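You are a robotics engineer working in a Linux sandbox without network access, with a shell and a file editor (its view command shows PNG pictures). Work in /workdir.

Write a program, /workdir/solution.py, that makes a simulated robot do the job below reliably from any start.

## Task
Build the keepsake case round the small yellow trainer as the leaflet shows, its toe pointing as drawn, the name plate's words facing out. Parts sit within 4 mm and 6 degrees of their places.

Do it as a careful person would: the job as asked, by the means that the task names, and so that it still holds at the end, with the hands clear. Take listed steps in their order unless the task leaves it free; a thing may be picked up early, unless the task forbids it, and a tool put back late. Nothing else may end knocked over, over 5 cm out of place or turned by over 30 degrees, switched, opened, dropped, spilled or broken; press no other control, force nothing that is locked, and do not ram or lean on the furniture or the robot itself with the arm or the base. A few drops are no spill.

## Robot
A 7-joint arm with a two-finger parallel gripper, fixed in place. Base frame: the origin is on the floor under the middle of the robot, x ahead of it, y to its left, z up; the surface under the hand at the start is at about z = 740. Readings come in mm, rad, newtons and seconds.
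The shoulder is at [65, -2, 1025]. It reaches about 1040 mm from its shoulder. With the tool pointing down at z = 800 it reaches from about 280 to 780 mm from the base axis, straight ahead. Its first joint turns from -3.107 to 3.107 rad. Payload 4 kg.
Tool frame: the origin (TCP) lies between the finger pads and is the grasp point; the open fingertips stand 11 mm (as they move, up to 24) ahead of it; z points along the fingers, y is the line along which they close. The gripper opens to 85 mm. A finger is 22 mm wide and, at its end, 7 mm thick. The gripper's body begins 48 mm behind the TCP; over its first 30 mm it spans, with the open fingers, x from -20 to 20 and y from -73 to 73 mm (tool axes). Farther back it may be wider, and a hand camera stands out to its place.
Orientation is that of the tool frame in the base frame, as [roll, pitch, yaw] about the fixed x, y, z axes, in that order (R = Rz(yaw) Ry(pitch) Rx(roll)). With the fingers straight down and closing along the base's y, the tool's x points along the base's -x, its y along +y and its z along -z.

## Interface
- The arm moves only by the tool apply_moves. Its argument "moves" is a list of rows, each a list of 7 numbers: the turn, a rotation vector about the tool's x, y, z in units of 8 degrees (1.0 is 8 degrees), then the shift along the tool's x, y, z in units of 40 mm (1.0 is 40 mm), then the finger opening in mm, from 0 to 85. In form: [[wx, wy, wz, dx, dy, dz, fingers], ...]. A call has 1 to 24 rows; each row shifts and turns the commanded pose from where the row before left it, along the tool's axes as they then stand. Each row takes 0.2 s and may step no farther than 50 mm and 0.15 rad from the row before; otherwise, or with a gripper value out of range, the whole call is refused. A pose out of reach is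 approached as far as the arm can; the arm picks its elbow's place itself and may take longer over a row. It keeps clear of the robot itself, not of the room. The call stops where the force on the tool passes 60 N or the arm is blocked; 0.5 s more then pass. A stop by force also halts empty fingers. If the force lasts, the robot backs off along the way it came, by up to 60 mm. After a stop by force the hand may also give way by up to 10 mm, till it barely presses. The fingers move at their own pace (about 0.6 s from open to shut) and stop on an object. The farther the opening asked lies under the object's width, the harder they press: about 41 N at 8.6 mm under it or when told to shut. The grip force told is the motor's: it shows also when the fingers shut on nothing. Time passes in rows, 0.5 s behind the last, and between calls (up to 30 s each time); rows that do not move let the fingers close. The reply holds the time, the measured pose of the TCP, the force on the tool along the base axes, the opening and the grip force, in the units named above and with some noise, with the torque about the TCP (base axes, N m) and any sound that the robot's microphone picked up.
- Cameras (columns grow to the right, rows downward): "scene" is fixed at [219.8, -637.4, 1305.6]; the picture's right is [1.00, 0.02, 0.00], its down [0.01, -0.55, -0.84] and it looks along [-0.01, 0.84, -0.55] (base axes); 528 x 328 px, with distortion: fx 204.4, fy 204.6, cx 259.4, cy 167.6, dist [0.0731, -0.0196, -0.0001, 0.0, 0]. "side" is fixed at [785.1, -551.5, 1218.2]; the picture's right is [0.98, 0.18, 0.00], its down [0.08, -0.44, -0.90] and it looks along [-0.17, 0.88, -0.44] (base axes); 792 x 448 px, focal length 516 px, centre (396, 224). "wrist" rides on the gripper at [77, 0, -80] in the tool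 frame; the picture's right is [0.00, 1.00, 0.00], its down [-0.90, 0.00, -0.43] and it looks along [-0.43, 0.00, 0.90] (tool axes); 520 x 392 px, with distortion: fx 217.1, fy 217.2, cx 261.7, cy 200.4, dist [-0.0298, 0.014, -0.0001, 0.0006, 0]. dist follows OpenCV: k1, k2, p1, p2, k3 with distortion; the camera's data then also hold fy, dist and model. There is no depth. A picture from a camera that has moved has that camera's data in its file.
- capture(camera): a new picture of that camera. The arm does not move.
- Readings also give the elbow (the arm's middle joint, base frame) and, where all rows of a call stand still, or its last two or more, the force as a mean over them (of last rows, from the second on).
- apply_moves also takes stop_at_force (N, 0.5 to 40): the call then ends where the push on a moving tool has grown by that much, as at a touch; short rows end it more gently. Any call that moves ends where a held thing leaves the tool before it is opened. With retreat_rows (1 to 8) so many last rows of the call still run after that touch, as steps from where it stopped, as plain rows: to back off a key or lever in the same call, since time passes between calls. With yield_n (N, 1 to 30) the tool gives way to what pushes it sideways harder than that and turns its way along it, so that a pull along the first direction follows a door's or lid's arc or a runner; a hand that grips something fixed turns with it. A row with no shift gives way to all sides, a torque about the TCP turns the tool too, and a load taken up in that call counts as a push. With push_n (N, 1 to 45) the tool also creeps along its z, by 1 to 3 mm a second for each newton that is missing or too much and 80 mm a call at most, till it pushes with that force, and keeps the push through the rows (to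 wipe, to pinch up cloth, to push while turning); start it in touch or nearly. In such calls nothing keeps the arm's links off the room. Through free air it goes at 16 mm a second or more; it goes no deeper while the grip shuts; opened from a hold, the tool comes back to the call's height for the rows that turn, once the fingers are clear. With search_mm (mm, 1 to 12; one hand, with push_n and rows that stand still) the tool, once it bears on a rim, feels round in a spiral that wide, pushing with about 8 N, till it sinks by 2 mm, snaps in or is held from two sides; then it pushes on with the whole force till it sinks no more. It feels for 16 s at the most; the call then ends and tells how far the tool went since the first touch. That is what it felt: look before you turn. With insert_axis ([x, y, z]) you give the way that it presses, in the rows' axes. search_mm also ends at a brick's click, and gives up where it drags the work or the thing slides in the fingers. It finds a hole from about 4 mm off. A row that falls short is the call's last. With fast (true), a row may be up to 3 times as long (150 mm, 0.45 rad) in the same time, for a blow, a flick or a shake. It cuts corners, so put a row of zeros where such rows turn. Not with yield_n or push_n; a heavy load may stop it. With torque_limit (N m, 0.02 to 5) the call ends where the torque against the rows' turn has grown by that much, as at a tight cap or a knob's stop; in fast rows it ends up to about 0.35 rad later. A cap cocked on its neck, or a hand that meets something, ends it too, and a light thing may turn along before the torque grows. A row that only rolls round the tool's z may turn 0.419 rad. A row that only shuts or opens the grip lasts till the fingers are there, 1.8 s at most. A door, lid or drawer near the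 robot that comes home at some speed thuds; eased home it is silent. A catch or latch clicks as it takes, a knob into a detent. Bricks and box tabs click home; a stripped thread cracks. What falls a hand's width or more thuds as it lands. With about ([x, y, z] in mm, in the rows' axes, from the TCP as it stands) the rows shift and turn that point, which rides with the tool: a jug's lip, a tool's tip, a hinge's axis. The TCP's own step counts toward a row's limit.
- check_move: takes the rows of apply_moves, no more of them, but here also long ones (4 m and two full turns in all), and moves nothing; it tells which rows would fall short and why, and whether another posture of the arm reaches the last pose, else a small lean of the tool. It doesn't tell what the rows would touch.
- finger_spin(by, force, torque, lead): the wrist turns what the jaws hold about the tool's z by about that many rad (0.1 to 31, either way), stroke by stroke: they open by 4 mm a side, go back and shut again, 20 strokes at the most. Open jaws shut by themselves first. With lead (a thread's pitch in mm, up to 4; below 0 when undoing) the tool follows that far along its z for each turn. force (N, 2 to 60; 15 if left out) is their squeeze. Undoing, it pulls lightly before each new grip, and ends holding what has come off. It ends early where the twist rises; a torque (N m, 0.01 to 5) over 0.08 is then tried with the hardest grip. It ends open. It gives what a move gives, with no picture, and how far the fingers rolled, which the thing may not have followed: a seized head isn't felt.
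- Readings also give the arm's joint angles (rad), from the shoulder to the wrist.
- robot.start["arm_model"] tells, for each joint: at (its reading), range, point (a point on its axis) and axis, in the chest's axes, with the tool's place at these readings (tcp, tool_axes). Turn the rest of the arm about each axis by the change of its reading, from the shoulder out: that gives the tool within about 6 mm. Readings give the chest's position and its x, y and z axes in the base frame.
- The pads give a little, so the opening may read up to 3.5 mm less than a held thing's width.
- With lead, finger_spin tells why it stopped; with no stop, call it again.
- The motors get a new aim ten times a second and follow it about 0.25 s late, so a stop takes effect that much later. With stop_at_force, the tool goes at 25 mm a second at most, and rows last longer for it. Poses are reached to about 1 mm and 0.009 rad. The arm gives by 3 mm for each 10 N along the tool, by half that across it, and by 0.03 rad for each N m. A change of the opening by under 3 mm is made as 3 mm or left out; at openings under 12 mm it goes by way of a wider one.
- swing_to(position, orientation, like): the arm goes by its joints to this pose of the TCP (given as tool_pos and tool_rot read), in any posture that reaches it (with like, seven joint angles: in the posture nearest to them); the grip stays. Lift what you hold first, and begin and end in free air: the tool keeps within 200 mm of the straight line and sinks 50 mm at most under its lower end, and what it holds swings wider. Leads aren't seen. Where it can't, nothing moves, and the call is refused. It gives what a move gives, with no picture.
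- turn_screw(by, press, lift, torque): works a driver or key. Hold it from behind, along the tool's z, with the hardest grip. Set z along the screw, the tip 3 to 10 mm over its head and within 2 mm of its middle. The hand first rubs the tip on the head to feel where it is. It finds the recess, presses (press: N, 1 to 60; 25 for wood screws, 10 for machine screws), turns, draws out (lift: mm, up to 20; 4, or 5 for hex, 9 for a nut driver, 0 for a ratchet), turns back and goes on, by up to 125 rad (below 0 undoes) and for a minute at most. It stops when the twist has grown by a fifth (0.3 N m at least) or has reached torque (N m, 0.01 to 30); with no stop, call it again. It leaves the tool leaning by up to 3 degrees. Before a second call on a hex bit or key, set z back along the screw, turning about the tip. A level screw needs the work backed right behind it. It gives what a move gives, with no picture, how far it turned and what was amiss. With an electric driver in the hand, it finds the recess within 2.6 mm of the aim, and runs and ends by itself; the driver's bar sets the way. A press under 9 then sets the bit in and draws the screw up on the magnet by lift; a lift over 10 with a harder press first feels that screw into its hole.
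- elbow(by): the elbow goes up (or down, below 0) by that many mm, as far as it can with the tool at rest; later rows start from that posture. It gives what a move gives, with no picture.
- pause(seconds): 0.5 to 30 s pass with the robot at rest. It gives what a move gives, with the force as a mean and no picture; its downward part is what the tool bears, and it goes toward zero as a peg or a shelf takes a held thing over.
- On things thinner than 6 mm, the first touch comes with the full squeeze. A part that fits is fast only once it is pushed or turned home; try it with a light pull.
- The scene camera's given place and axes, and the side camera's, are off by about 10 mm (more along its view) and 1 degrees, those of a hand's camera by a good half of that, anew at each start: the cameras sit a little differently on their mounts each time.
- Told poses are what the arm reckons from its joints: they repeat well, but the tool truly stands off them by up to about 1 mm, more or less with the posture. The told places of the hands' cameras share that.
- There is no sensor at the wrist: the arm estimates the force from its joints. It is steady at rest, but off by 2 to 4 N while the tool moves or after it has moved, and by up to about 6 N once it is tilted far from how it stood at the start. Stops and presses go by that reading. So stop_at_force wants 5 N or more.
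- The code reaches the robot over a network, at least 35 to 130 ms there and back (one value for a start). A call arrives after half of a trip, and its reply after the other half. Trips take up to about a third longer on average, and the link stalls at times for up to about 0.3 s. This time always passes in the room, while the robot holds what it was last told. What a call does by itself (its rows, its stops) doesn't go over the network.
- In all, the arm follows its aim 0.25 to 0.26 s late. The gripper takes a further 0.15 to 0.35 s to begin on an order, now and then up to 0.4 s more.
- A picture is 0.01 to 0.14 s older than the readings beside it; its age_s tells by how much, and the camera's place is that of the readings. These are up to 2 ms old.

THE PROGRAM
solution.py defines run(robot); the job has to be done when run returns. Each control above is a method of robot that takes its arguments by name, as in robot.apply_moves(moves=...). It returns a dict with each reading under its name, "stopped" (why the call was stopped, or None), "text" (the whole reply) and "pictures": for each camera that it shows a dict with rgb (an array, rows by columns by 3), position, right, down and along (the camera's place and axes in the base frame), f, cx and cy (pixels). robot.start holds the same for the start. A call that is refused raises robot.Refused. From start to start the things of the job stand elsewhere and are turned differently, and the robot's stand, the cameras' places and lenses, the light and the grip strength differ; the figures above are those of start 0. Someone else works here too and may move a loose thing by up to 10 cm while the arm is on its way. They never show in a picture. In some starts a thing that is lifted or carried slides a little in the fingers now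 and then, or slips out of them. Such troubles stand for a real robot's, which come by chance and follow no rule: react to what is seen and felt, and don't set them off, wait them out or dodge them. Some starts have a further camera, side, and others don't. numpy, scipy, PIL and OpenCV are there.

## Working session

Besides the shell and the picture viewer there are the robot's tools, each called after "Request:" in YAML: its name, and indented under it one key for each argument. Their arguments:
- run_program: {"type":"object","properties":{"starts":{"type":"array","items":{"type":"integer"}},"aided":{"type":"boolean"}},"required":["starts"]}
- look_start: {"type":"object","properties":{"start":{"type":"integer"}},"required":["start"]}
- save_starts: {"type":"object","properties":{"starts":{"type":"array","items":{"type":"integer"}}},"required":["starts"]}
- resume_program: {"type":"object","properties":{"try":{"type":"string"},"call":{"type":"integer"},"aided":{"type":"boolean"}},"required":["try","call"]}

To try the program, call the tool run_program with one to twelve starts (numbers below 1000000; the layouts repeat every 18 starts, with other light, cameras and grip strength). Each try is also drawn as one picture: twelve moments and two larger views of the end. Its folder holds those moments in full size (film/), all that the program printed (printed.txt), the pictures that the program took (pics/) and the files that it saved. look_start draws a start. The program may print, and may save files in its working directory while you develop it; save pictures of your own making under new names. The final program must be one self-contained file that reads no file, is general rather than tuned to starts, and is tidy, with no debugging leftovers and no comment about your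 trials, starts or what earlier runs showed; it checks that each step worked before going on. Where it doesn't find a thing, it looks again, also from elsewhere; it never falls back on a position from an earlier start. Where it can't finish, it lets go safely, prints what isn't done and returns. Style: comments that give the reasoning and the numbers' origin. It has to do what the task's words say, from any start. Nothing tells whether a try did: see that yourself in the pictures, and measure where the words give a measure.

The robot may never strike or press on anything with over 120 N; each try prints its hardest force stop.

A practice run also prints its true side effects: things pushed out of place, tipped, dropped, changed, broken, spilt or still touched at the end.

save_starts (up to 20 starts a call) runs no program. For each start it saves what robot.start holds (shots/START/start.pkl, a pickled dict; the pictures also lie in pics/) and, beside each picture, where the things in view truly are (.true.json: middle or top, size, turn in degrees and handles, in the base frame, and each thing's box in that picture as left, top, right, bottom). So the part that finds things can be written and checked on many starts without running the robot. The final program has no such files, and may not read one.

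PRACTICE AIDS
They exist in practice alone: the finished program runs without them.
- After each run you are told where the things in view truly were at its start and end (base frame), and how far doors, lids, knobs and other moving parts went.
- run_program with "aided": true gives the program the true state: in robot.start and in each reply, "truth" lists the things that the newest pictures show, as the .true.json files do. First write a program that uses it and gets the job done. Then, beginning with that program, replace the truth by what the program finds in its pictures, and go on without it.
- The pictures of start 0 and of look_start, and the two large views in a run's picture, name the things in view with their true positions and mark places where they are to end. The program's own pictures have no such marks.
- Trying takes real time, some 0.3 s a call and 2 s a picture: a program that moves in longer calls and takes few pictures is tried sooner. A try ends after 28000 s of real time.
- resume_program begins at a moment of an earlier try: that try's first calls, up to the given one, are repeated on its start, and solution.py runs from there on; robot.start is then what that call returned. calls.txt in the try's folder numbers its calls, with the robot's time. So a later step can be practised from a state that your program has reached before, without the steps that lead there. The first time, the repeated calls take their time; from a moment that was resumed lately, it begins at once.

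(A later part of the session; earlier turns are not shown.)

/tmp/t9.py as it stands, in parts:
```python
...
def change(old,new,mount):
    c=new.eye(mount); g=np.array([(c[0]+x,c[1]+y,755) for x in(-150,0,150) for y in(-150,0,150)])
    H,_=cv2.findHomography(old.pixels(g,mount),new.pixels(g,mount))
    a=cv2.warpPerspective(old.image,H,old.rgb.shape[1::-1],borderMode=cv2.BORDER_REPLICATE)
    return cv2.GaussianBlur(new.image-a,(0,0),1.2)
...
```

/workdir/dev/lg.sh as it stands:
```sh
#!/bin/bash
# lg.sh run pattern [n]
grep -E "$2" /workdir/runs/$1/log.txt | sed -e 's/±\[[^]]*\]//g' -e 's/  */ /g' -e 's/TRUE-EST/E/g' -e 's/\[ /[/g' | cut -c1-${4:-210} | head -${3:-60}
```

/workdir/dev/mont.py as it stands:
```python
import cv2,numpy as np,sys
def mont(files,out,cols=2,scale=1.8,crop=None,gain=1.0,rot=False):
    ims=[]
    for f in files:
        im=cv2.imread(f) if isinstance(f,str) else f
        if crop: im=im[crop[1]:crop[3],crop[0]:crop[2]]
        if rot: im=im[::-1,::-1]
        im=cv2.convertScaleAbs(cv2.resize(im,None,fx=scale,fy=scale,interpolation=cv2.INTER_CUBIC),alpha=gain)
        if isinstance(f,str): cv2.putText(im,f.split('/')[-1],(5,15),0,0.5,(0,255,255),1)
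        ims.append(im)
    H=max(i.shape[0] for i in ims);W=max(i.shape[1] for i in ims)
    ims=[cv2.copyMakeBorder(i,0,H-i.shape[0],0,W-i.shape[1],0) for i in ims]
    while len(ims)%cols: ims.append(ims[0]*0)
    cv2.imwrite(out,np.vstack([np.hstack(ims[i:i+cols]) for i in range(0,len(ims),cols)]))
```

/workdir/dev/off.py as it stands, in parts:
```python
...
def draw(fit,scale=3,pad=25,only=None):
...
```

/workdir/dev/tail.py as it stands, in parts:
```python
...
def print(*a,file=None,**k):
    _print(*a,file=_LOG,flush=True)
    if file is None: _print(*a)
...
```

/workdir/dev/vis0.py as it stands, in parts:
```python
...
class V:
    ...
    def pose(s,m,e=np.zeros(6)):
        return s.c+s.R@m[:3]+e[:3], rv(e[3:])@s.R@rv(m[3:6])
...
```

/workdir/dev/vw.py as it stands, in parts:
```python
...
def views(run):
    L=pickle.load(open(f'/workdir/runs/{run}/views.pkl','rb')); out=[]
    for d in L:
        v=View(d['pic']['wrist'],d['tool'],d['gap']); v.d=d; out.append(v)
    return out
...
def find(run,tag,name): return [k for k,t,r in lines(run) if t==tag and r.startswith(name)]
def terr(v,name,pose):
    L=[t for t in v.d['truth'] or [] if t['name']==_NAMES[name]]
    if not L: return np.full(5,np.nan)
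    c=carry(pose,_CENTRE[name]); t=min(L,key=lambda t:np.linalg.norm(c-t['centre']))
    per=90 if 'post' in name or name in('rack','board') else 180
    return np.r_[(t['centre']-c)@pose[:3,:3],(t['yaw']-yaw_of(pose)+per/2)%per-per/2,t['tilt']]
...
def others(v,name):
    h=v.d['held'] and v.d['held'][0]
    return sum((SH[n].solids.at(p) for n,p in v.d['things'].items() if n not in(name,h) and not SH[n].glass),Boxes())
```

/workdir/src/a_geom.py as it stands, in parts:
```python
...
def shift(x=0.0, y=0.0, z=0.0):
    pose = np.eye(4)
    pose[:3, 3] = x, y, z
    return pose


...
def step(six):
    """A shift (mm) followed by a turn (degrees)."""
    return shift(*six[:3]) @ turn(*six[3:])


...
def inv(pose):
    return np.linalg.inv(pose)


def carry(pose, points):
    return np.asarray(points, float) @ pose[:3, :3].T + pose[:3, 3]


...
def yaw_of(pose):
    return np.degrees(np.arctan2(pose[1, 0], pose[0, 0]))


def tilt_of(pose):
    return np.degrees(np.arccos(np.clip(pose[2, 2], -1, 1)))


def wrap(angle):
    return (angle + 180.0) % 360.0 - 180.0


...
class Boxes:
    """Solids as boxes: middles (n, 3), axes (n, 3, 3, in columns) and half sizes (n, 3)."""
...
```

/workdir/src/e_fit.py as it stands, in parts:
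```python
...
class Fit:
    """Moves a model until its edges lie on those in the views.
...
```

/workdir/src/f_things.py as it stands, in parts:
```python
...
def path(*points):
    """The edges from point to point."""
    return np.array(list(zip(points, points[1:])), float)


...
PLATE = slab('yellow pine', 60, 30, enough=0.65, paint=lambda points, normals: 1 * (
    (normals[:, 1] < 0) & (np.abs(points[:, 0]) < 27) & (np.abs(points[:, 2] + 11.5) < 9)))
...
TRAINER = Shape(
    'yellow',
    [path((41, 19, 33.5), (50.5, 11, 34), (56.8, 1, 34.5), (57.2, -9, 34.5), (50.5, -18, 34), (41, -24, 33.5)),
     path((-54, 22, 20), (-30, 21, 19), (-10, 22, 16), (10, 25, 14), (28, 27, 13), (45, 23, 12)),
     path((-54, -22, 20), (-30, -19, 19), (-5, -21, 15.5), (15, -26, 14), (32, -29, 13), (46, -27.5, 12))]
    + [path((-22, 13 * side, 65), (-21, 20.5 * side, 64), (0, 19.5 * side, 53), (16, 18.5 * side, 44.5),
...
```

```bash
cd /workdir; bash dev/lg.sh 023_start55 "trainer" 30 260; cat dev/off.py
```

```text
 19.8 v3 survey: trainer [644. 75. 53.] 0.87
 58.8 v7 twins: trainer [0.81, 0.37]
 58.8 v7 settled: trainer {sup 0.81/0.80 n440 d [-0. -0. 0. 0. 0. 0.] E[1.4 -0.2 -0.5 yaw -0.3 tilt 0]}
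 252.5 v24 twins: trainer [0.81, 0.43]
 252.5 v24 located: trainer {sup 0.81/0.81 n209 d [-0.1 0. 0.1 0. 0. -0.1] E[1.4 -0.3 -1.1 yaw -0.0 tilt 0]}
 252.5 v24 plan: trainer 1.3 11 1 [-74.93 -0. 67.82 123.66 -123.66 -7.56]
 263.3 v25 before the grip: trainer {sup 0.80/0.80 n309 d [0.2 -0.1 -0.2 0. 0. 0. ] E[1.2 -0.2 -0.9 yaw -0.1 tilt 0]} {sup 0.85/0.83 n100 d [0.5 -0. -0.4 0. 0. -0. ] E[0.6 -0.1 -0.5 yaw -0.0 tilt 0]}
 269.6 v26 gripped: trainer 7.0 {sup 0.62/0.62 n88 d [-5.1 0.2 8.8 -0.6 2.3 0.2] E[2.4 -4.3 8.4 yaw 0.7 tilt 0]} believed E[1.0 0.4 -0.8 yaw 0.8 tilt 0]
 271.7 v26 plan: trainer 1.1 1 1 [-74.93 -0. 67.82 123.66 -123.66 -7.56]
 283.0 v27 hover: trainer believed E[0.4 3.9 -1.8 yaw 3.1 tilt 1]
 290.8 v27 felt: trainer [0 0] 2.0 [0. -0.4 1.3]
 TRUTH NEW small yellow trainer [443.0, 231.0, 797.0] 25.0 0 was [443.0, 231.0, 850.0] 25.0
 306.3 v28 placed: trainer {sup 0.74/0.65 n103 d [0.1 3.1 0.2 0. 0. 3.4] E[0.6 -0.2 -0.7 yaw -0.2 tilt 0]} [0.1 3.12 0.15 0. 0. 3.39]
 313.1 v29 placed: trainer {sup 0.69/0.64 n219 d [-0. 3.6 0.5 0. 0. 3.3] E[0.7 -0.3 -1.0 yaw -0.2 tilt 0]} [-0.04 3.55 0.48 0. 0. 3.27]
Trouble with the trainer: the trainer is not seen in its place.
 320.1 v30 twins: trainer [0.78, 0.57]
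 320.1 v30 twins: trainer [0.63, 0.59]
 320.1 v30 twins: trainer [0.6, 0.54]
 320.1 v30 twins: trainer [0.51, 0.59]
 320.1 v30 twins: trainer [0.67, 0.56]
 320.1 v30 located: trainer {sup 0.78/0.69 n94 d [0. -0.2 -0. 0. 0. 0.1] E[0.5 0.5 -1.0 yaw -0.9 tilt 0]}
 320.1 v30 plan: trainer 1.3 8 1 [-74.93 0. 67.82 -123.66 -123.66 7.56]
 326.9 v31 before the grip: trainer {sup 0.77/0.72 n175 d [0.3 0. -0. 0. 0. -0.1] E[0.2 0.4 -1.0 yaw -0.9 tilt 0]} {sup 0.79/0.71 n81 d [0.4 0.1 -0.1 0. 0. -0.5] E[-0.2 0.3 -0.9 yaw -0.3 tilt 0]}
 332.9 v32 gripped: trainer 7.0 {sup 0.47/0.47 n85 d [-9.2 -0.2 9.3 0.2 1.3 0.1] E[1.9 5.0 8.3 yaw -3.8 tilt 0]} believed E[0.6 -4.3 -1.1 yaw -4.0 tilt 0]
 335.0 v32 plan: trainer 1.1 1 1 [-74.93 0. 67.82 -123.66 -123.66 7.56]
 343.6 v33 hover: trainer believed E[1.0 -3.3 -1.6 yaw -4.2 tilt 1]
 351.4 v33 felt: trainer [0 0] 0.7 [-1.2 0.5 7.4]
 358.7 v34 placed: trainer {sup 0.77/0.71 n103 d [0.3 -2.5 0.3 0. 0. -3.1] E[0.9 0.4 -0.8 yaw -0.9 tilt 0]} [0.3 -2.52 0.33 0. 0. -3.05]
import sys,pickle,glob,os,numpy as np,cv2,time
sys.path.insert(0,'/workdir'); sys.path.insert(0,'/workdir/dev')
np.set_printoptions(precision=2,suppress=True,linewidth=200)
exec(''.join(open(f).read() for f in sorted(glob.glob('/workdir/src/[a-z]_*.py'))))
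from mont import mont
def pose_of(r):
    p=shift(*r['tool_pos']); p[:3,:3]=Rotation.from_euler('xyz',r['tool_rot']).as_matrix(); return p
def load(run):
    log=pickle.load(open(f'/workdir/runs/{run}/log.pkl','rb')); V={}; truth={}
    for k,r in log.items():
        if 'wrist' not in r['pictures']: continue
        V[k]=View(r['pictures']['wrist'],pose_of(r['last']),r['last']['finger_gap']); V[k].truth=r.get('truth')
    return V
import json
def truth(s):
    T={}
    for f in glob.glob(f'/workdir/shots/{s}/**/*.true.json',recursive=True):
        d=json.load(open(f)); d=d if isinstance(d,list) else d.get('things',d)
        for t in d:
            L=T.setdefault(t['name'],[])
            if not any(u['centre']==t['centre'] for u in L): L.append(t)
    out={}
    P=lambda t,z: shift(t['centre'][0],t['centre'][1],z)@turn(z=t['yaw'])
    out['base']=P(T['oak case base'][0],760)@shift(y=10.6)
    out['wall']=P(T['case back wall'][0],867); out['rack']=out['wall']@shift(0,-70,-118)
    out['plate']=P(T['name plate'][0],779); out['board']=out['plate']@shift(75,128,-30)
    out['shoe']=P(T['small yellow trainer'][0],749); out['lid']=P(T['oak case lid'][0],T['oak case lid'][0]['centre'][2]+18)
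    out['posts']=[P(t,867) for t in T['grooved post']]; out['shorts']=[P(t,849) for t in T['short pane']]; out['long']=P(T['long pane'][0],849)
    if 'leaflet' in T: out['leaflet']=P(T['leaflet'][0],740)
    return out
def draw(fit,scale=3,pad=25,only=None):
    ims=[]
    for i,tr in enumerate(fit.traces(1.5)):
        if only is not None and i not in only or len(tr.points)<3: continue
        off,there=tr.nearest(fit.LEAST); lo=np.maximum(tr.pixels.min(0)-pad,0).astype(int); hi=(tr.pixels.max(0)+pad).astype(int)
        im=cv2.convertScaleAbs(cv2.resize(tr.view.rgb[lo[1]:hi[1],lo[0]:hi[0],::-1],None,fx=scale,fy=scale,interpolation=cv2.INTER_CUBIC),alpha=1.25)
        for p,o,t in zip(tr.pixels,off,there):
            q=((p-lo+.5)*scale-.5).round().astype(int); cv2.circle(im,tuple(int(x) for x in q),1,(0,255,0) if t and abs(o)<.8 else (0,0,255),-1)
        ims.append(im)
    return ims
def calib(V,T,keys=('cal','survey'),M=None,oth=Boxes()):
    vs=[v for k,v in V.items() if k.startswith(keys)]; M=M0 if M is None else M
    f=Fit(BASE.edges[:4],BASE.solids,T,oth,vs,M,T,(10,10,0,0,0,3),reaches=(24,16,10,6,3),mount_spread=(6,6,6,.7,.7,.7))
    f=Fit(BASE.edges,BASE.solids,f.pose,oth,vs,f.mount,f.pose,(10,10,0,0,0,3),mount_spread=(6,6,6,.7,.7,.7))
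    return f,vs
_s=pickle.load(open('/workdir/shots/1/start.pkl','rb')); M0=told_mount(_s['pictures']['wrist'],pose_of(_s))
```

```bash
cd /workdir; cat > /tmp/a.py <<'E'
exec(open('/workdir/dev/vw.py').read())
ims=[]
for run in sorted(os.listdir('/workdir/runs')):
    if run[:3] not in('022','023'): continue
    V=views(run)
    for k in find(run,'gripped','trainer'):
        v=V[k]; pose=v.d['things']['trainer']; M=v.d['mount']
        e0=terr(v,'trainer',pose)
        f=Fit(TRAINER.edges,TRAINER.solids,pose,Boxes(),[v],M,pose@shift(-76),(1,1,0.3,0,0,3),hunt=2.5)
        e=terr(v,'trainer',f.pose)
        print(run,k,'believed',e0[[0,1,3]],'sup %.2f n%d'%(f.support,len(f.hits)),f.change[[0,1,5]],'after',e[[0,1,3]], 'head %.0f'%wrap(yaw_of(v.tool)-yaw_of(pose)), 'tilt %.0f'%(180-tilt_of(v.tool)))
        if len(ims)<6 and run[-2:] in('55','58','54','67'): ims+=draw(f,scale=2,pad=60)
H=max(i.shape[0] for i in ims);W=max(i.shape[1] for i in ims)
ims=[cv2.copyMakeBorder(i,0,H-i.shape[0],0,W-i.shape[1],0) for i in ims]
while len(ims)<6: ims.append(ims[0]*0)
cv2.imwrite('/tmp/m.png',np.vstack([np.hstack(ims[:3]),np.hstack(ims[3:6])]))
E
python3 /tmp/a.py
```

```text
Traceback (most recent call last):
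  File "/tmp/a.py", line 5, in <module>
    V=views(run)
  File "<string>", line 6, in views
FileNotFoundError: [Errno 2] No such file or directory: '/workdir/runs/022_start48/views.pkl'
```

View /tmp/m.png

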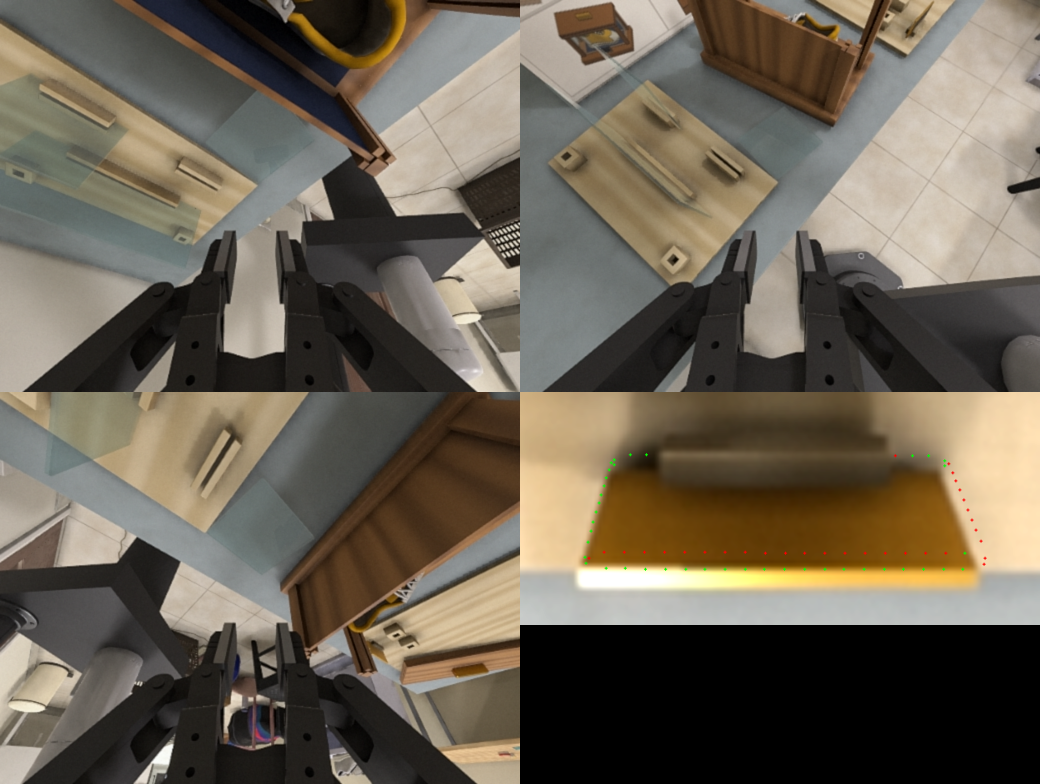

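```bash
cd /workdir; ls runs/*/views.pkl | tr '\n' ' '; df -h /workdir | tail -1; sed -i "s|if run\[:3\] not in('022','023'): continue|if run[:3] not in('022','023') or not os.path.exists(f'/workdir/runs/{run}/views.pkl'): continue|" /tmp/a.py; python3 /tmp/a.py
```

```text
runs/012_start1/views.pkl runs/013_start0/views.pkl runs/013_start10/views.pkl runs/013_start12/views.pkl runs/013_start2/views.pkl runs/013_start3/views.pkl runs/013_start4/views.pkl runs/013_start5/views.pkl runs/013_start6/views.pkl runs/013_start7/views.pkl runs/013_start8/views.pkl runs/013_start9/views.pkl runs/014_start18/views.pkl runs/014_start20/views.pkl runs/014_start22/views.pkl runs/014_start26/views.pkl runs/014_start35/views.pkl runs/015_start20/views.pkl runs/015_start21/views.pkl runs/015_start22/views.pkl runs/015_start25/views.pkl runs/015_start26/views.pkl runs/015_start28/views.pkl runs/015_start31/views.pkl runs/015_start32/views.pkl runs/015_start33/views.pkl runs/015_start34/views.pkl runs/015_start35/views.pkl runs/016_start36/views.pkl runs/016_start37/views.pkl runs/016_start38/views.pkl runs/016_start39/views.pkl runs/016_start40/views.pkl runs/016_start41/views.pkl runs/016_start42/views.pkl runs/016_start43/views.pkl runs/016_start44/views.pkl runs/016_start45/views.pkl runs/016_start46/views.pkl runs/016_start47/views.pkl runs/017_start1/views.pkl runs/017_start12/views.pkl runs/017_start18/views.pkl runs/017_start22/views.pkl runs/017_start5/views.pkl runs/017_start9/views.pkl runs/018_start1/views.pkl runs/018_start10/views.pkl runs/018_start11/views.pkl runs/018_start13/views.pkl runs/018_start20/views.pkl runs/018_start22/views.pkl runs/018_start5/views.pkl runs/018_start6/views.pkl runs/019_start11/views.pkl runs/022_start49/views.pkl runs/022_start51/views.pkl runs/022_start52/views.pkl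 runs/022_start53/views.pkl runs/022_start54/views.pkl runs/022_start55/views.pkl runs/022_start56/views.pkl runs/022_start57/views.pkl runs/022_start58/views.pkl runs/022_start59/views.pkl runs/023_start50/views.pkl runs/023_start54/views.pkl runs/023_start55/views.pkl runs/023_start60/views.pkl runs/023_start61/views.pkl runs/023_start63/views.pkl runs/023_start64/views.pkl runs/023_start65/views.pkl runs/023_start66/views.pkl runs/023_start67/views.pkl /dev/vda        252G  4.4G   77G   6% /
022_start49 26 believed [ 0.07 -0.24  0.  ] sup 0.46 n89 [ 0.48 -1.68  3.6 ] after [-0.52 -3.25 -3.59] head 90 tilt 7
022_start51 26 believed [-0.14 -0.92 -1.1 ] sup 0.54 n79 [-0.27  1.7  -4.17] after [0.18 2.87 3.08] head -90 tilt 7
022_start52 26 believed [ 0.3  -1.14  0.2 ] sup 0.43 n75 [ 0.23 -1.77  3.72] after [-0.11 -4.25 -3.52] head 90 tilt 7
022_start53 26 believed [ 0.97 -0.6   0.44] sup 0.47 n90 [ 0.33  1.98 -3.58] after [0.7  2.17 4.02] head -90 tilt 7
022_start54 33 believed [0.08 1.22 0.76] sup 0.45 n93 [-0.79  1.79 -1.51] after [0.88 1.44 2.27] head -89 tilt 12
022_start55 30 believed [0.47 1.36 1.33] sup 0.48 n90 [-0.9   1.29 -1.32] after [1.37 1.83 2.64] head -90 tilt 7
022_start56 26 believed [0.5  1.59 0.59] sup 0.57 n81 [-0.66  0.99 -0.18] after [1.16 0.83 0.77] head -89 tilt 12
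022_start56 32 believed [ 0.34 -0.53 -0.64] sup 0.69 n78 [ 0.68  2.17 -4.11] after [-0.28  2.68  3.47] head -90 tilt 7
022_start57 26 believed [0.33 0.31 0.93] sup 0.48 n93 [-1.35  1.   -0.8 ] after [1.7  0.38 1.73] head -89 tilt 12
022_start58 29 believed [-0.1  -0.07 -0.27] sup 0.51 n91 [-0.29  0.72 -0.74] after [0.2  0.18 0.47] head -89 tilt 12
022_start59 26 believed [0.86 0.94 1.4 ] sup 0.48 n90 [-0.1   1.31 -1.56] after [0.96 1.71 2.96] head -90 tilt 7
023_start50 26 believed [ 0.07  0.58 -0.15] sup 0.40 n89 [-0.96  1.09 -2.14] after [1.03 2.34 1.99] head -90 tilt 7
023_start54 33 believed [0.39 0.39 0.15] sup 0.38 n90 [-0.19  1.66 -2.69] after [0.6  2.29 2.84] head -90 tilt 7
023_start55 26 believed [0.95 0.42 0.79] sup 0.51 n90 [-0.66  2.18 -2.84] after [1.65 2.05 3.63] head -90 tilt 7
023_start55 32 believed [ 0.55 -4.3  -4.04] sup 0.25 n88 [ 2.36  0.25 -0.72] after [-1.74 -3.63 -3.31] head 90 tilt 7
023_start60 26 believed [ 0.72 -0.48  0.08] sup 0.51 n89 [-0.65  1.44 -3.23] after [1.4  2.4  3.31] head -90 tilt 7
023_start61 29 believed [ 0.52 -0.51  0.07] sup 0.59 n88 [-0.71 -0.14  1.5 ] after [ 1.17 -2.37 -1.43] head 90 tilt 7
023_start63 33 believed [0.6  0.7  1.06] sup 0.45 n88 [-0.38  1.9  -2.49] after [1.   2.11 3.54] head -90 tilt 7
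023_start64 36 believed [-0.23 -0.49 -0.75] sup 0.62 n91 [-0.28  1.15 -3.6 ] after [0.06 3.1  2.85] head -90 tilt 7
023_start65 26 believed [1.59 0.7  0.8 ] sup 0.49 n90 [ 0.39  2.18 -2.98] after [1.21 2.5  3.79] head -90 tilt 7
023_start66 26 believed [-0.09 -0.14 -0.11] sup 0.50 n82 [ 0.48  1.96 -3.47] after [-0.53  2.42  3.35] head -90 tilt 7
023_start67 26 believed [ 0.06 -0.11  0.69] sup 0.40 n90 [ 0.84 -1.91  4.84] after [-0.96 -4.48 -4.15] head 90 tilt 7
```

View /tmp/m.png

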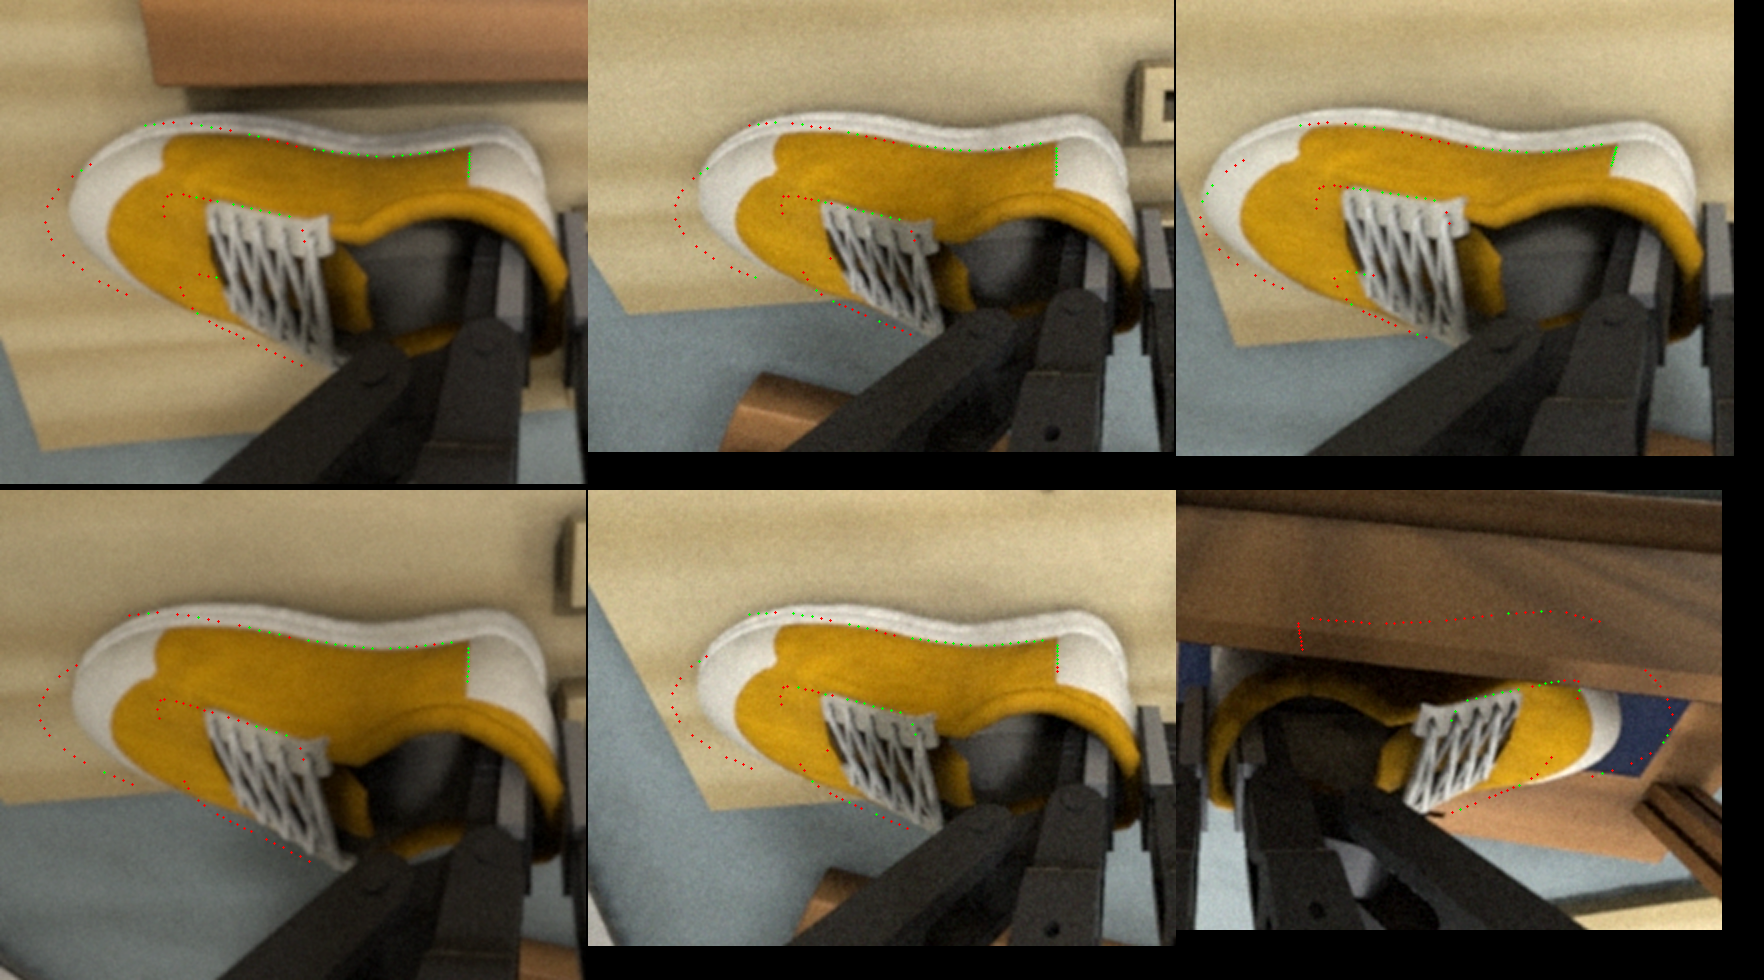

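```bash
cd /workdir; cat > /tmp/a.py <<'E'
exec(open('/workdir/dev/vw.py').read())
ims=[]
for run in sorted(os.listdir('/workdir/runs')):
    if run[:3] not in('022','023') or not os.path.exists(f'/workdir/runs/{run}/views.pkl'): continue
    V=views(run)
    for k in find(run,'hover','trainer'):
        v=V[k]; pose=v.d['things']['trainer']; M=v.d['mount']
        if not v.d['held']: continue
        e0=terr(v,'trainer',pose)
        loc=v.d['held'][1]
        fs=[]
        for s in np.arange(0.76,0.96,0.02):
            S=inv(loc)@np.diag([1,s,1,1])@loc
            f=Fit(carry(S,TRAINER.edges),TRAINER.solids,pose,others(v,'trainer'),[v],M,pose@shift(-76,0,55),(1,1,0.5,0.5,0.5,2),hunt=3); f.s=s; fs.append(f)
        f=max(fs,key=lambda f:f.support)
        e=terr(v,'trainer',f.pose)
        print(run[4:],k,'believed',e0[[0,1,3]],'s %.2f sup %.2f n%d'%(f.s,f.support,len(f.hits)),f.change[:6].round(1),'after',e[[0,1,3]], 'head %.0f'%wrap(yaw_of(v.tool)-yaw_of(pose)), 'gap',v.opening)
        if len(ims)<6 and run[-2:] in('55','58','54','67'): ims+=draw(f,scale=2,pad=60)
H=max(i.shape[0] for i in ims);W=max(i.shape[1] for i in ims)
ims=[cv2.copyMakeBorder(i,0,H-i.shape[0],0,W-i.shape[1],0) for i in ims]
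while len(ims)<6: ims.append(ims[0]*0)
cv2.imwrite('/tmp/m.png',np.vstack([np.hstack(ims[:3]),np.hstack(ims[3:6])]))
E
python3 /tmp/a.py
```

```text
start49 27 believed [ 0.57 -0.47 -0.08] s 0.84 sup 0.93 n71 [ 2.1  0.5  0.3  0.9 -0.3  0.5] after [-1.62 -1.83 -0.54] head 90 gap 7.3
start51 27 believed [ 0.67 -1.35 -0.92] s 0.84 sup 0.87 n70 [ 1.7 -0.4  0.1 -0.2  0.5 -1.2] after [-0.8   0.67  0.29] head -90 gap 7.5
start52 27 believed [ 0.06 -0.11  0.33] s 0.82 sup 0.83 n69 [ 2.5  0.2  0.5  1.2 -0.3  0.7] after [-2.57 -1.66 -0.42] head 90 gap 7.1
start53 27 believed [-0.21 -0.66 -0.3 ] s 0.84 sup 0.83 n72 [ 2.1 -0.6  1.  -0.7 -0.5 -0.6] after [-2.5   1.05  0.34] head -90 gap 7.6
start54 34 believed [-0.18  0.33  0.68] s 0.84 sup 0.83 n72 [ 1.5 -0.1  0.7 -0.2 -0.6  0.5] after [-1.89 -0.18  0.13] head -89 gap 8.0
start55 31 believed [0.63 1.76 1.72] s 0.82 sup 0.87 n70 [ 2.2 -0.1  0.5 -0.6 -0.9  0.2] after [-1.89  1.8   1.52] head -90 gap 7.0
start56 27 believed [0.1  1.35 0.83] s 0.88 sup 0.84 n80 [ 0.9 -0.   0.5 -0.2 -0.4  1. ] after [-0.92  0.17 -0.16] head -89 gap 8.4
start56 33 believed [-0.29 -0.2  -0.5 ] s 0.86 sup 0.79 n72 [ 1.8 -0.3  0.9 -0.4 -0.2 -1. ] after [-2.19  1.55  0.49] head -90 gap 7.6
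start57 27 believed [ 0.49 -0.21  0.35] s 0.84 sup 0.87 n71 [ 1.1  0.   0.5 -0.6 -1.   0.2] after [-0.94 -0.26  0.19] head -89 gap 8.2
start58 30 believed [-0.17 -1.04  0.01] s 0.90 sup 0.70 n81 [ 1.5 -1.2  0.1 -0.4 -0.4 -0.4] after [-1.74  0.81  0.42] head -89 gap 8.4
start59 27 believed [0.86 0.42 0.59] s 0.84 sup 0.82 n72 [ 2.5 -0.2  0.8 -0.6 -0.5  0.1] after [-1.83  0.8   0.53] head -90 gap 7.7
start50 27 believed [-0.15  0.08  0.11] s 0.84 sup 0.88 n72 [ 2.4 -0.3  0.2 -0.5  0.7 -0.6] after [-2.31  1.28  0.71] head -90 gap 7.2
start54 34 believed [-0.11 -0.06  0.64] s 0.80 sup 0.85 n75 [ 3.4 -0.7  0.4 -0.8 -0.3 -1.1] after [-3.64  2.38  1.76] head -90 gap 7.2
start55 27 believed [0.44 3.88 3.07] s 0.84 sup 0.89 n71 [ 1.5 -0.7  0.   0.2 -0.   2.8] after [-1.02  0.85  0.24] head -90 gap 7.0
start55 33 believed [ 0.95 -3.28 -4.2 ] s 0.84 sup 0.91 n70 [ 1.9  0.3 -0.1  0.9  0.3 -3.5] after [-0.72  0.66 -0.68] head 90 gap 7.0
start60 27 believed [ 0.62 -1.01 -0.31] s 0.84 sup 0.90 n71 [ 1.6 -0.3  0.1 -0.5 -0.  -0.8] after [-1.03  0.53  0.52] head -90 gap 7.2
start61 30 believed [-0.95 -0.21 -0.6 ] s 0.84 sup 0.89 n70 [ 2.2 -0.4 -0.   1.2 -0.1  0.5] after [-3.16 -0.8  -1.08] head 90 gap 7.5
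start63 34 believed [0.28 1.71 1.25] s 0.82 sup 0.88 n69 [ 2.2 -0.   0.5 -0.8 -0.5 -0.1] after [-2.04  2.22  1.39] head -90 gap 7.2
start64 37 believed [ 0.96  0.23 -0.82] s 0.84 sup 0.89 n73 [ 1.7 -0.8  0.4 -1.  -0.4 -1.4] after [-0.96  3.23  0.62] head -90 gap 7.5
start65 27 believed [0.54 0.74 0.89] s 0.84 sup 0.88 n72 [ 2.2  0.   0.1 -1.2  0.4  0.8] after [-1.52  0.01  0.05] head -90 gap 7.2
start66 27 believed [-0.3  -0.6   0.58] s 0.84 sup 0.89 n70 [ 2.4 -0.2  0.5 -0.6  0.2 -0.5] after [-2.6   0.47  1.09] head -90 gap 7.0
start67 27 believed [ 0.16 -0.19  0.89] s 0.84 sup 0.89 n72 [ 2.8  0.2  0.5  1.1 -0.4  1.9] after [-2.83 -3.14 -0.98] head 90 gap 7.6
```

View /tmp/m.png

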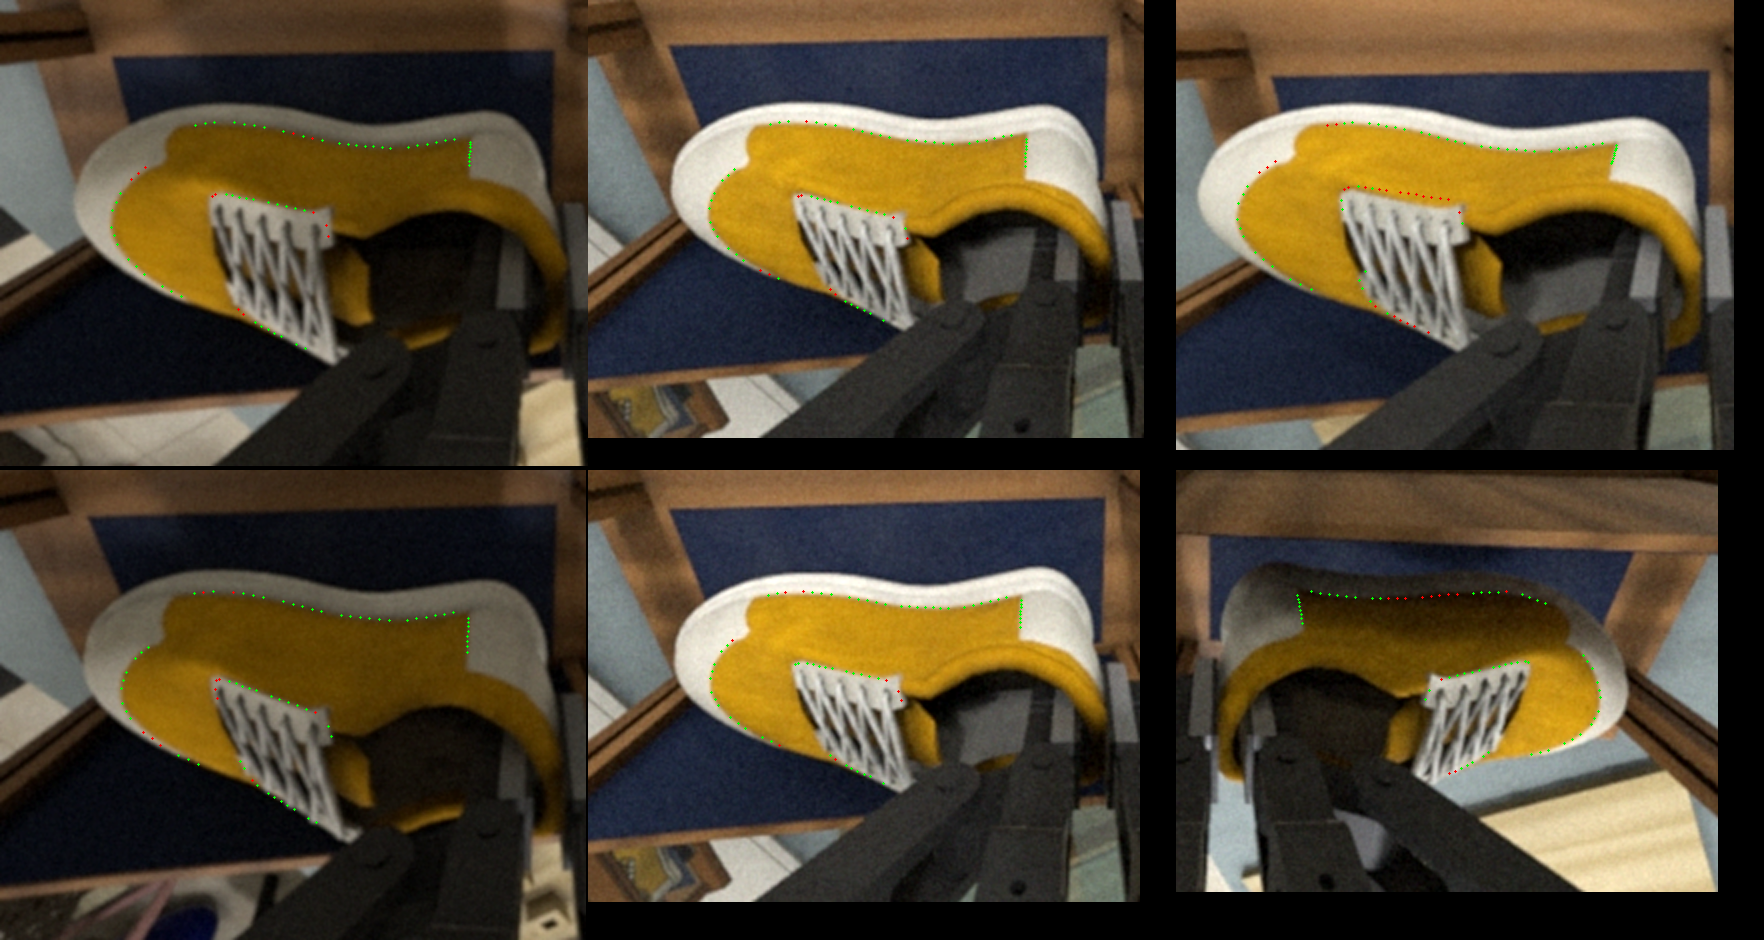

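```bash
cd /workdir; cat > /tmp/a.py <<'E'
exec(open('/workdir/dev/vw.py').read())
C=[]
for run in sorted(os.listdir('/workdir/runs')):
    if run[:3] not in('022','023') or not os.path.exists(f'/workdir/runs/{run}/views.pkl'): continue
    V=views(run)
    for k in find(run,'hover','trainer'):
        if V[k].d['held']: C.append(V[k])
pickle.dump([v.d for v in C],open('/tmp/hov.pkl','wb'))
for w,cz,cx in ((1,0,0),(1.03,0,0),(1.06,0,0),(1.03,12,0),(1.03,30,0),(1.06,30,0)):
  R=[]
  for v in C:
        pose=v.d['things']['trainer']; M=v.d['mount']
        e0=terr(v,'trainer',pose)
        loc=shift(z=-cz)@v.d['held'][1]
        fs=[]
        for s in np.arange(0.80,0.91,0.02):
            S=inv(loc)@np.diag([w,s,w,1])@loc
            f=Fit(carry(S,TRAINER.edges),TRAINER.solids,pose,others(v,'trainer'),[v],M,pose@shift(-76,0,55),(2,0.7,0.7,0.5,0.7,2),hunt=3); f.s=s; fs.append(f)
        f=max(fs,key=lambda f:f.support)
        fr=pose@shift(-76,0,55)
        e=terr(v,'trainer',fr@step(f.change[:6]*(0,0,0,0,0,1))@inv(fr)@pose)
        h=np.sign(wrap(yaw_of(v.tool)-yaw_of(pose)))
        R.append([f.support,f.s,*(f.change[:6]*(1,h,1,h,1,h)),e0[1]*h,e0[3]*h,e[1]*h,e[3]*h])
  R=np.array(R); print(w,cz,'mean',R.mean(0),'\n        sd',R.std(0))
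E
python3 /tmp/a.py
```

```text
1 0 mean [ 0.86  0.84  2.04  0.23  0.47  0.67 -0.08  0.08 -0.44 -0.52 -0.54 -0.6 ] 
        sd [0.05 0.01 0.4  0.29 0.38 0.32 0.69 1.19 1.27 1.2  0.74 0.35]
1.03 0 mean [ 0.87  0.87  1.43 -0.5  -0.2   0.28  0.87 -0.74 -0.44 -0.52  0.54  0.21] 
        sd [0.04 0.02 0.42 0.3  0.41 0.32 0.73 1.09 1.27 1.2  0.59 0.35]
1.06 0 mean [ 0.82  0.89  0.94 -0.99 -0.47  0.06  1.25 -1.39 -0.44 -0.52  1.39  0.86] 
        sd [0.05 0.01 0.87 0.44 0.53 0.53 0.74 1.16 1.27 1.2  0.73 0.54]
1.03 12 mean [ 0.87  0.87  1.44 -0.41 -0.33  0.21  0.89 -0.7  -0.44 -0.52  0.48  0.17] 
        sd [0.04 0.02 0.59 0.29 0.52 0.26 0.79 1.27 1.27 1.2  0.89 0.5 ]
1.03 30 mean [ 0.87  0.87  1.3  -0.24 -0.63  0.26  1.06 -0.84 -0.44 -0.52  0.67  0.31] 
        sd [0.05 0.02 0.47 0.28 0.41 0.41 0.66 1.14 1.27 1.2  0.57 0.43]
1.06 30 mean [ 0.8   0.88  1.29 -0.66 -0.84 -0.42  1.29 -0.93 -0.44 -0.52  0.79  0.41] 
        sd [0.04 0.02 0.64 0.29 0.46 0.54 0.62 1.23 1.27 1.2  0.92 0.59]
```

```bash
cd /workdir; cat > /tmp/a.py <<'E'
exec(open('/workdir/dev/vw.py').read())
for run in sorted(os.listdir('/workdir/runs')):
    if run[:3] not in('016','022','023') or not os.path.exists(f'/workdir/runs/{run}/views.pkl'): continue
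    V=views(run)
    for k in find(run,'before the grip','name plate'):
        v=V[k]; pose=v.d['things']['name plate']; M=v.d['mount']; o=others(v,'name plate')
        out=''
        for lean,hunt in((1.5,0),(4,2)):
            sp=(2,.4,.3,lean,0,.3)
            f=Fit(PLATE.edges,PLATE.solids,pose,o,V[k-1:k+1],M,pose@PLATE.foot,sp,hunt=hunt)
            n=Fit(PLATE.edges,PLATE.solids,f.pose,o,[v],M,f.pose@PLATE.foot,sp,hunt=0)
            out+=' | %.2f/%.2f %.2f lean %.1f %s'%(f.support,f.weakest,n.support,tilt_of(f.pose),terr(v,'name plate',f.pose)[[0,1,2,4]].round(1))
        print(run[2:],out)
E
python3 /tmp/a.py
```

```text
6_start37  | 0.94/0.94 0.90 lean 2.1 [nan nan nan nan] | 0.94/0.94 0.91 lean 2.3 [nan nan nan nan]
6_start38  | 0.90/0.90 0.94 lean 0.2 [nan nan nan nan] | 0.88/0.88 0.93 lean 1.7 [nan nan nan nan]
6_start39  | 0.82/0.82 0.92 lean 0.1 [nan nan nan nan] | 0.81/0.77 0.92 lean 1.0 [nan nan nan nan]
6_start41  | 0.80/0.78 0.85 lean 0.8 [nan nan nan nan] | 0.80/0.78 0.85 lean 0.8 [nan nan nan nan]
6_start42  | 0.84/0.84 0.84 lean 0.8 [nan nan nan nan] | 0.82/0.82 0.87 lean 0.6 [nan nan nan nan]
6_start44  | 0.73/0.73 0.65 lean 3.3 [nan nan nan nan] | 0.74/0.74 0.67 lean 3.4 [nan nan nan nan]
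6_start47  | 0.87/0.82 0.92 lean 1.2 [nan nan nan nan] | 0.87/0.82 0.92 lean 1.2 [nan nan nan nan]
2_start49  | 0.92/0.92 0.95 lean 0.1 [-0.3  0.2 -0.2  0. ] | 0.94/0.94 0.95 lean 0.1 [-0.3  0.3 -0.2  0. ]
2_start51  | 0.91/0.91 0.86 lean 2.1 [-0.4 -0.1 -0.2  0. ] | 0.91/0.91 0.85 lean 2.2 [-0.4 -0.1 -0.2  0. ]
2_start52  | 0.95/0.95 0.92 lean 0.2 [ 0.   0.2 -0.7  0. ] | 0.95/0.95 0.91 lean 0.3 [ 0.   0.3 -0.7  0. ]
2_start53  | 0.92/0.92 0.95 lean 1.1 [ 0.4  1.4 -0.1  0. ] | 0.92/0.92 0.93 lean 1.0 [ 0.4  1.4 -0.1  0. ]
2_start56  | 0.85/0.85 0.92 lean 1.5 [-0.5  0.6 -0.3  0. ] | 0.85/0.85 0.93 lean 1.5 [-0.5  0.6 -0.3  0. ]
2_start57  | 0.82/0.77 0.92 lean 0.4 [-0.4 -0.1 -0.2  0. ] | 0.82/0.78 0.92 lean 0.4 [-0.4 -0.1 -0.2  0. ]
2_start59  | 0.76/0.76 0.66 lean 2.9 [-0.7  0.7 -0.1  0. ] | 0.76/0.76 0.68 lean 3.0 [-0.7  0.7 -0.1  0. ]
3_start50  | 0.90/0.88 0.92 lean 0.8 [-0.   0.8  0.1  0. ] | 0.88/0.85 0.91 lean 0.2 [-0.   0.9  0.   0. ]
3_start54  | 0.91/0.91 0.90 lean 2.2 [0.2 0.3 0.3 0. ] | 0.92/0.92 0.90 lean 2.1 [0.2 0.3 0.3 0. ]
3_start55  | 0.84/0.84 0.86 lean 3.1 [ 0.3  0.7 -0.3  0. ] | 0.85/0.85 0.84 lean 3.3 [ 0.3  0.7 -0.3  0. ]
3_start61  | 0.92/0.92 0.93 lean 1.0 [ 0.4  1.4 -0.4  0. ] | 0.92/0.92 0.93 lean 1.0 [ 0.4  1.4 -0.4  0. ]
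3_start63  | 0.98/0.98 0.95 lean 2.2 [-0.1 -0.3 -0.1  0. ] | 0.97/0.97 0.95 lean 2.2 [-0.1 -0.3 -0.1  0. ]
3_start64  | 0.82/0.82 0.89 lean 0.4 [-0.5 -0.6  0.2  0. ] | 0.84/0.84 0.90 lean 0.4 [-0.5 -0.6  0.1  0. ]
3_start65  | 0.61/0.57 0.46 lean 1.1 [ 1.3 -1.   0.2  0. ] | 0.77/0.77 0.78 lean 4.4 [ 1.2  0.1 -1.   0. ]
3_start65  | 0.70/0.70 0.48 lean 0.2 [ 1.4 -0.3  0.3  0. ] | 0.81/0.81 0.85 lean 3.9 [ 1.2  0.7 -1.   0. ]
3_start66  | 0.76/0.76 0.92 lean 0.8 [ 0.  -0.1 -0.3  0. ] | 0.76/0.76 0.91 lean 0.4 [-0.  -0.1 -0.3  0. ]
3_start67  | 0.91/0.91 0.88 lean 1.9 [-0.3  0.3 -0.1  0. ] | 0.90/0.90 0.89 lean 1.9 [-0.3  0.2 -0.   0. ]
```

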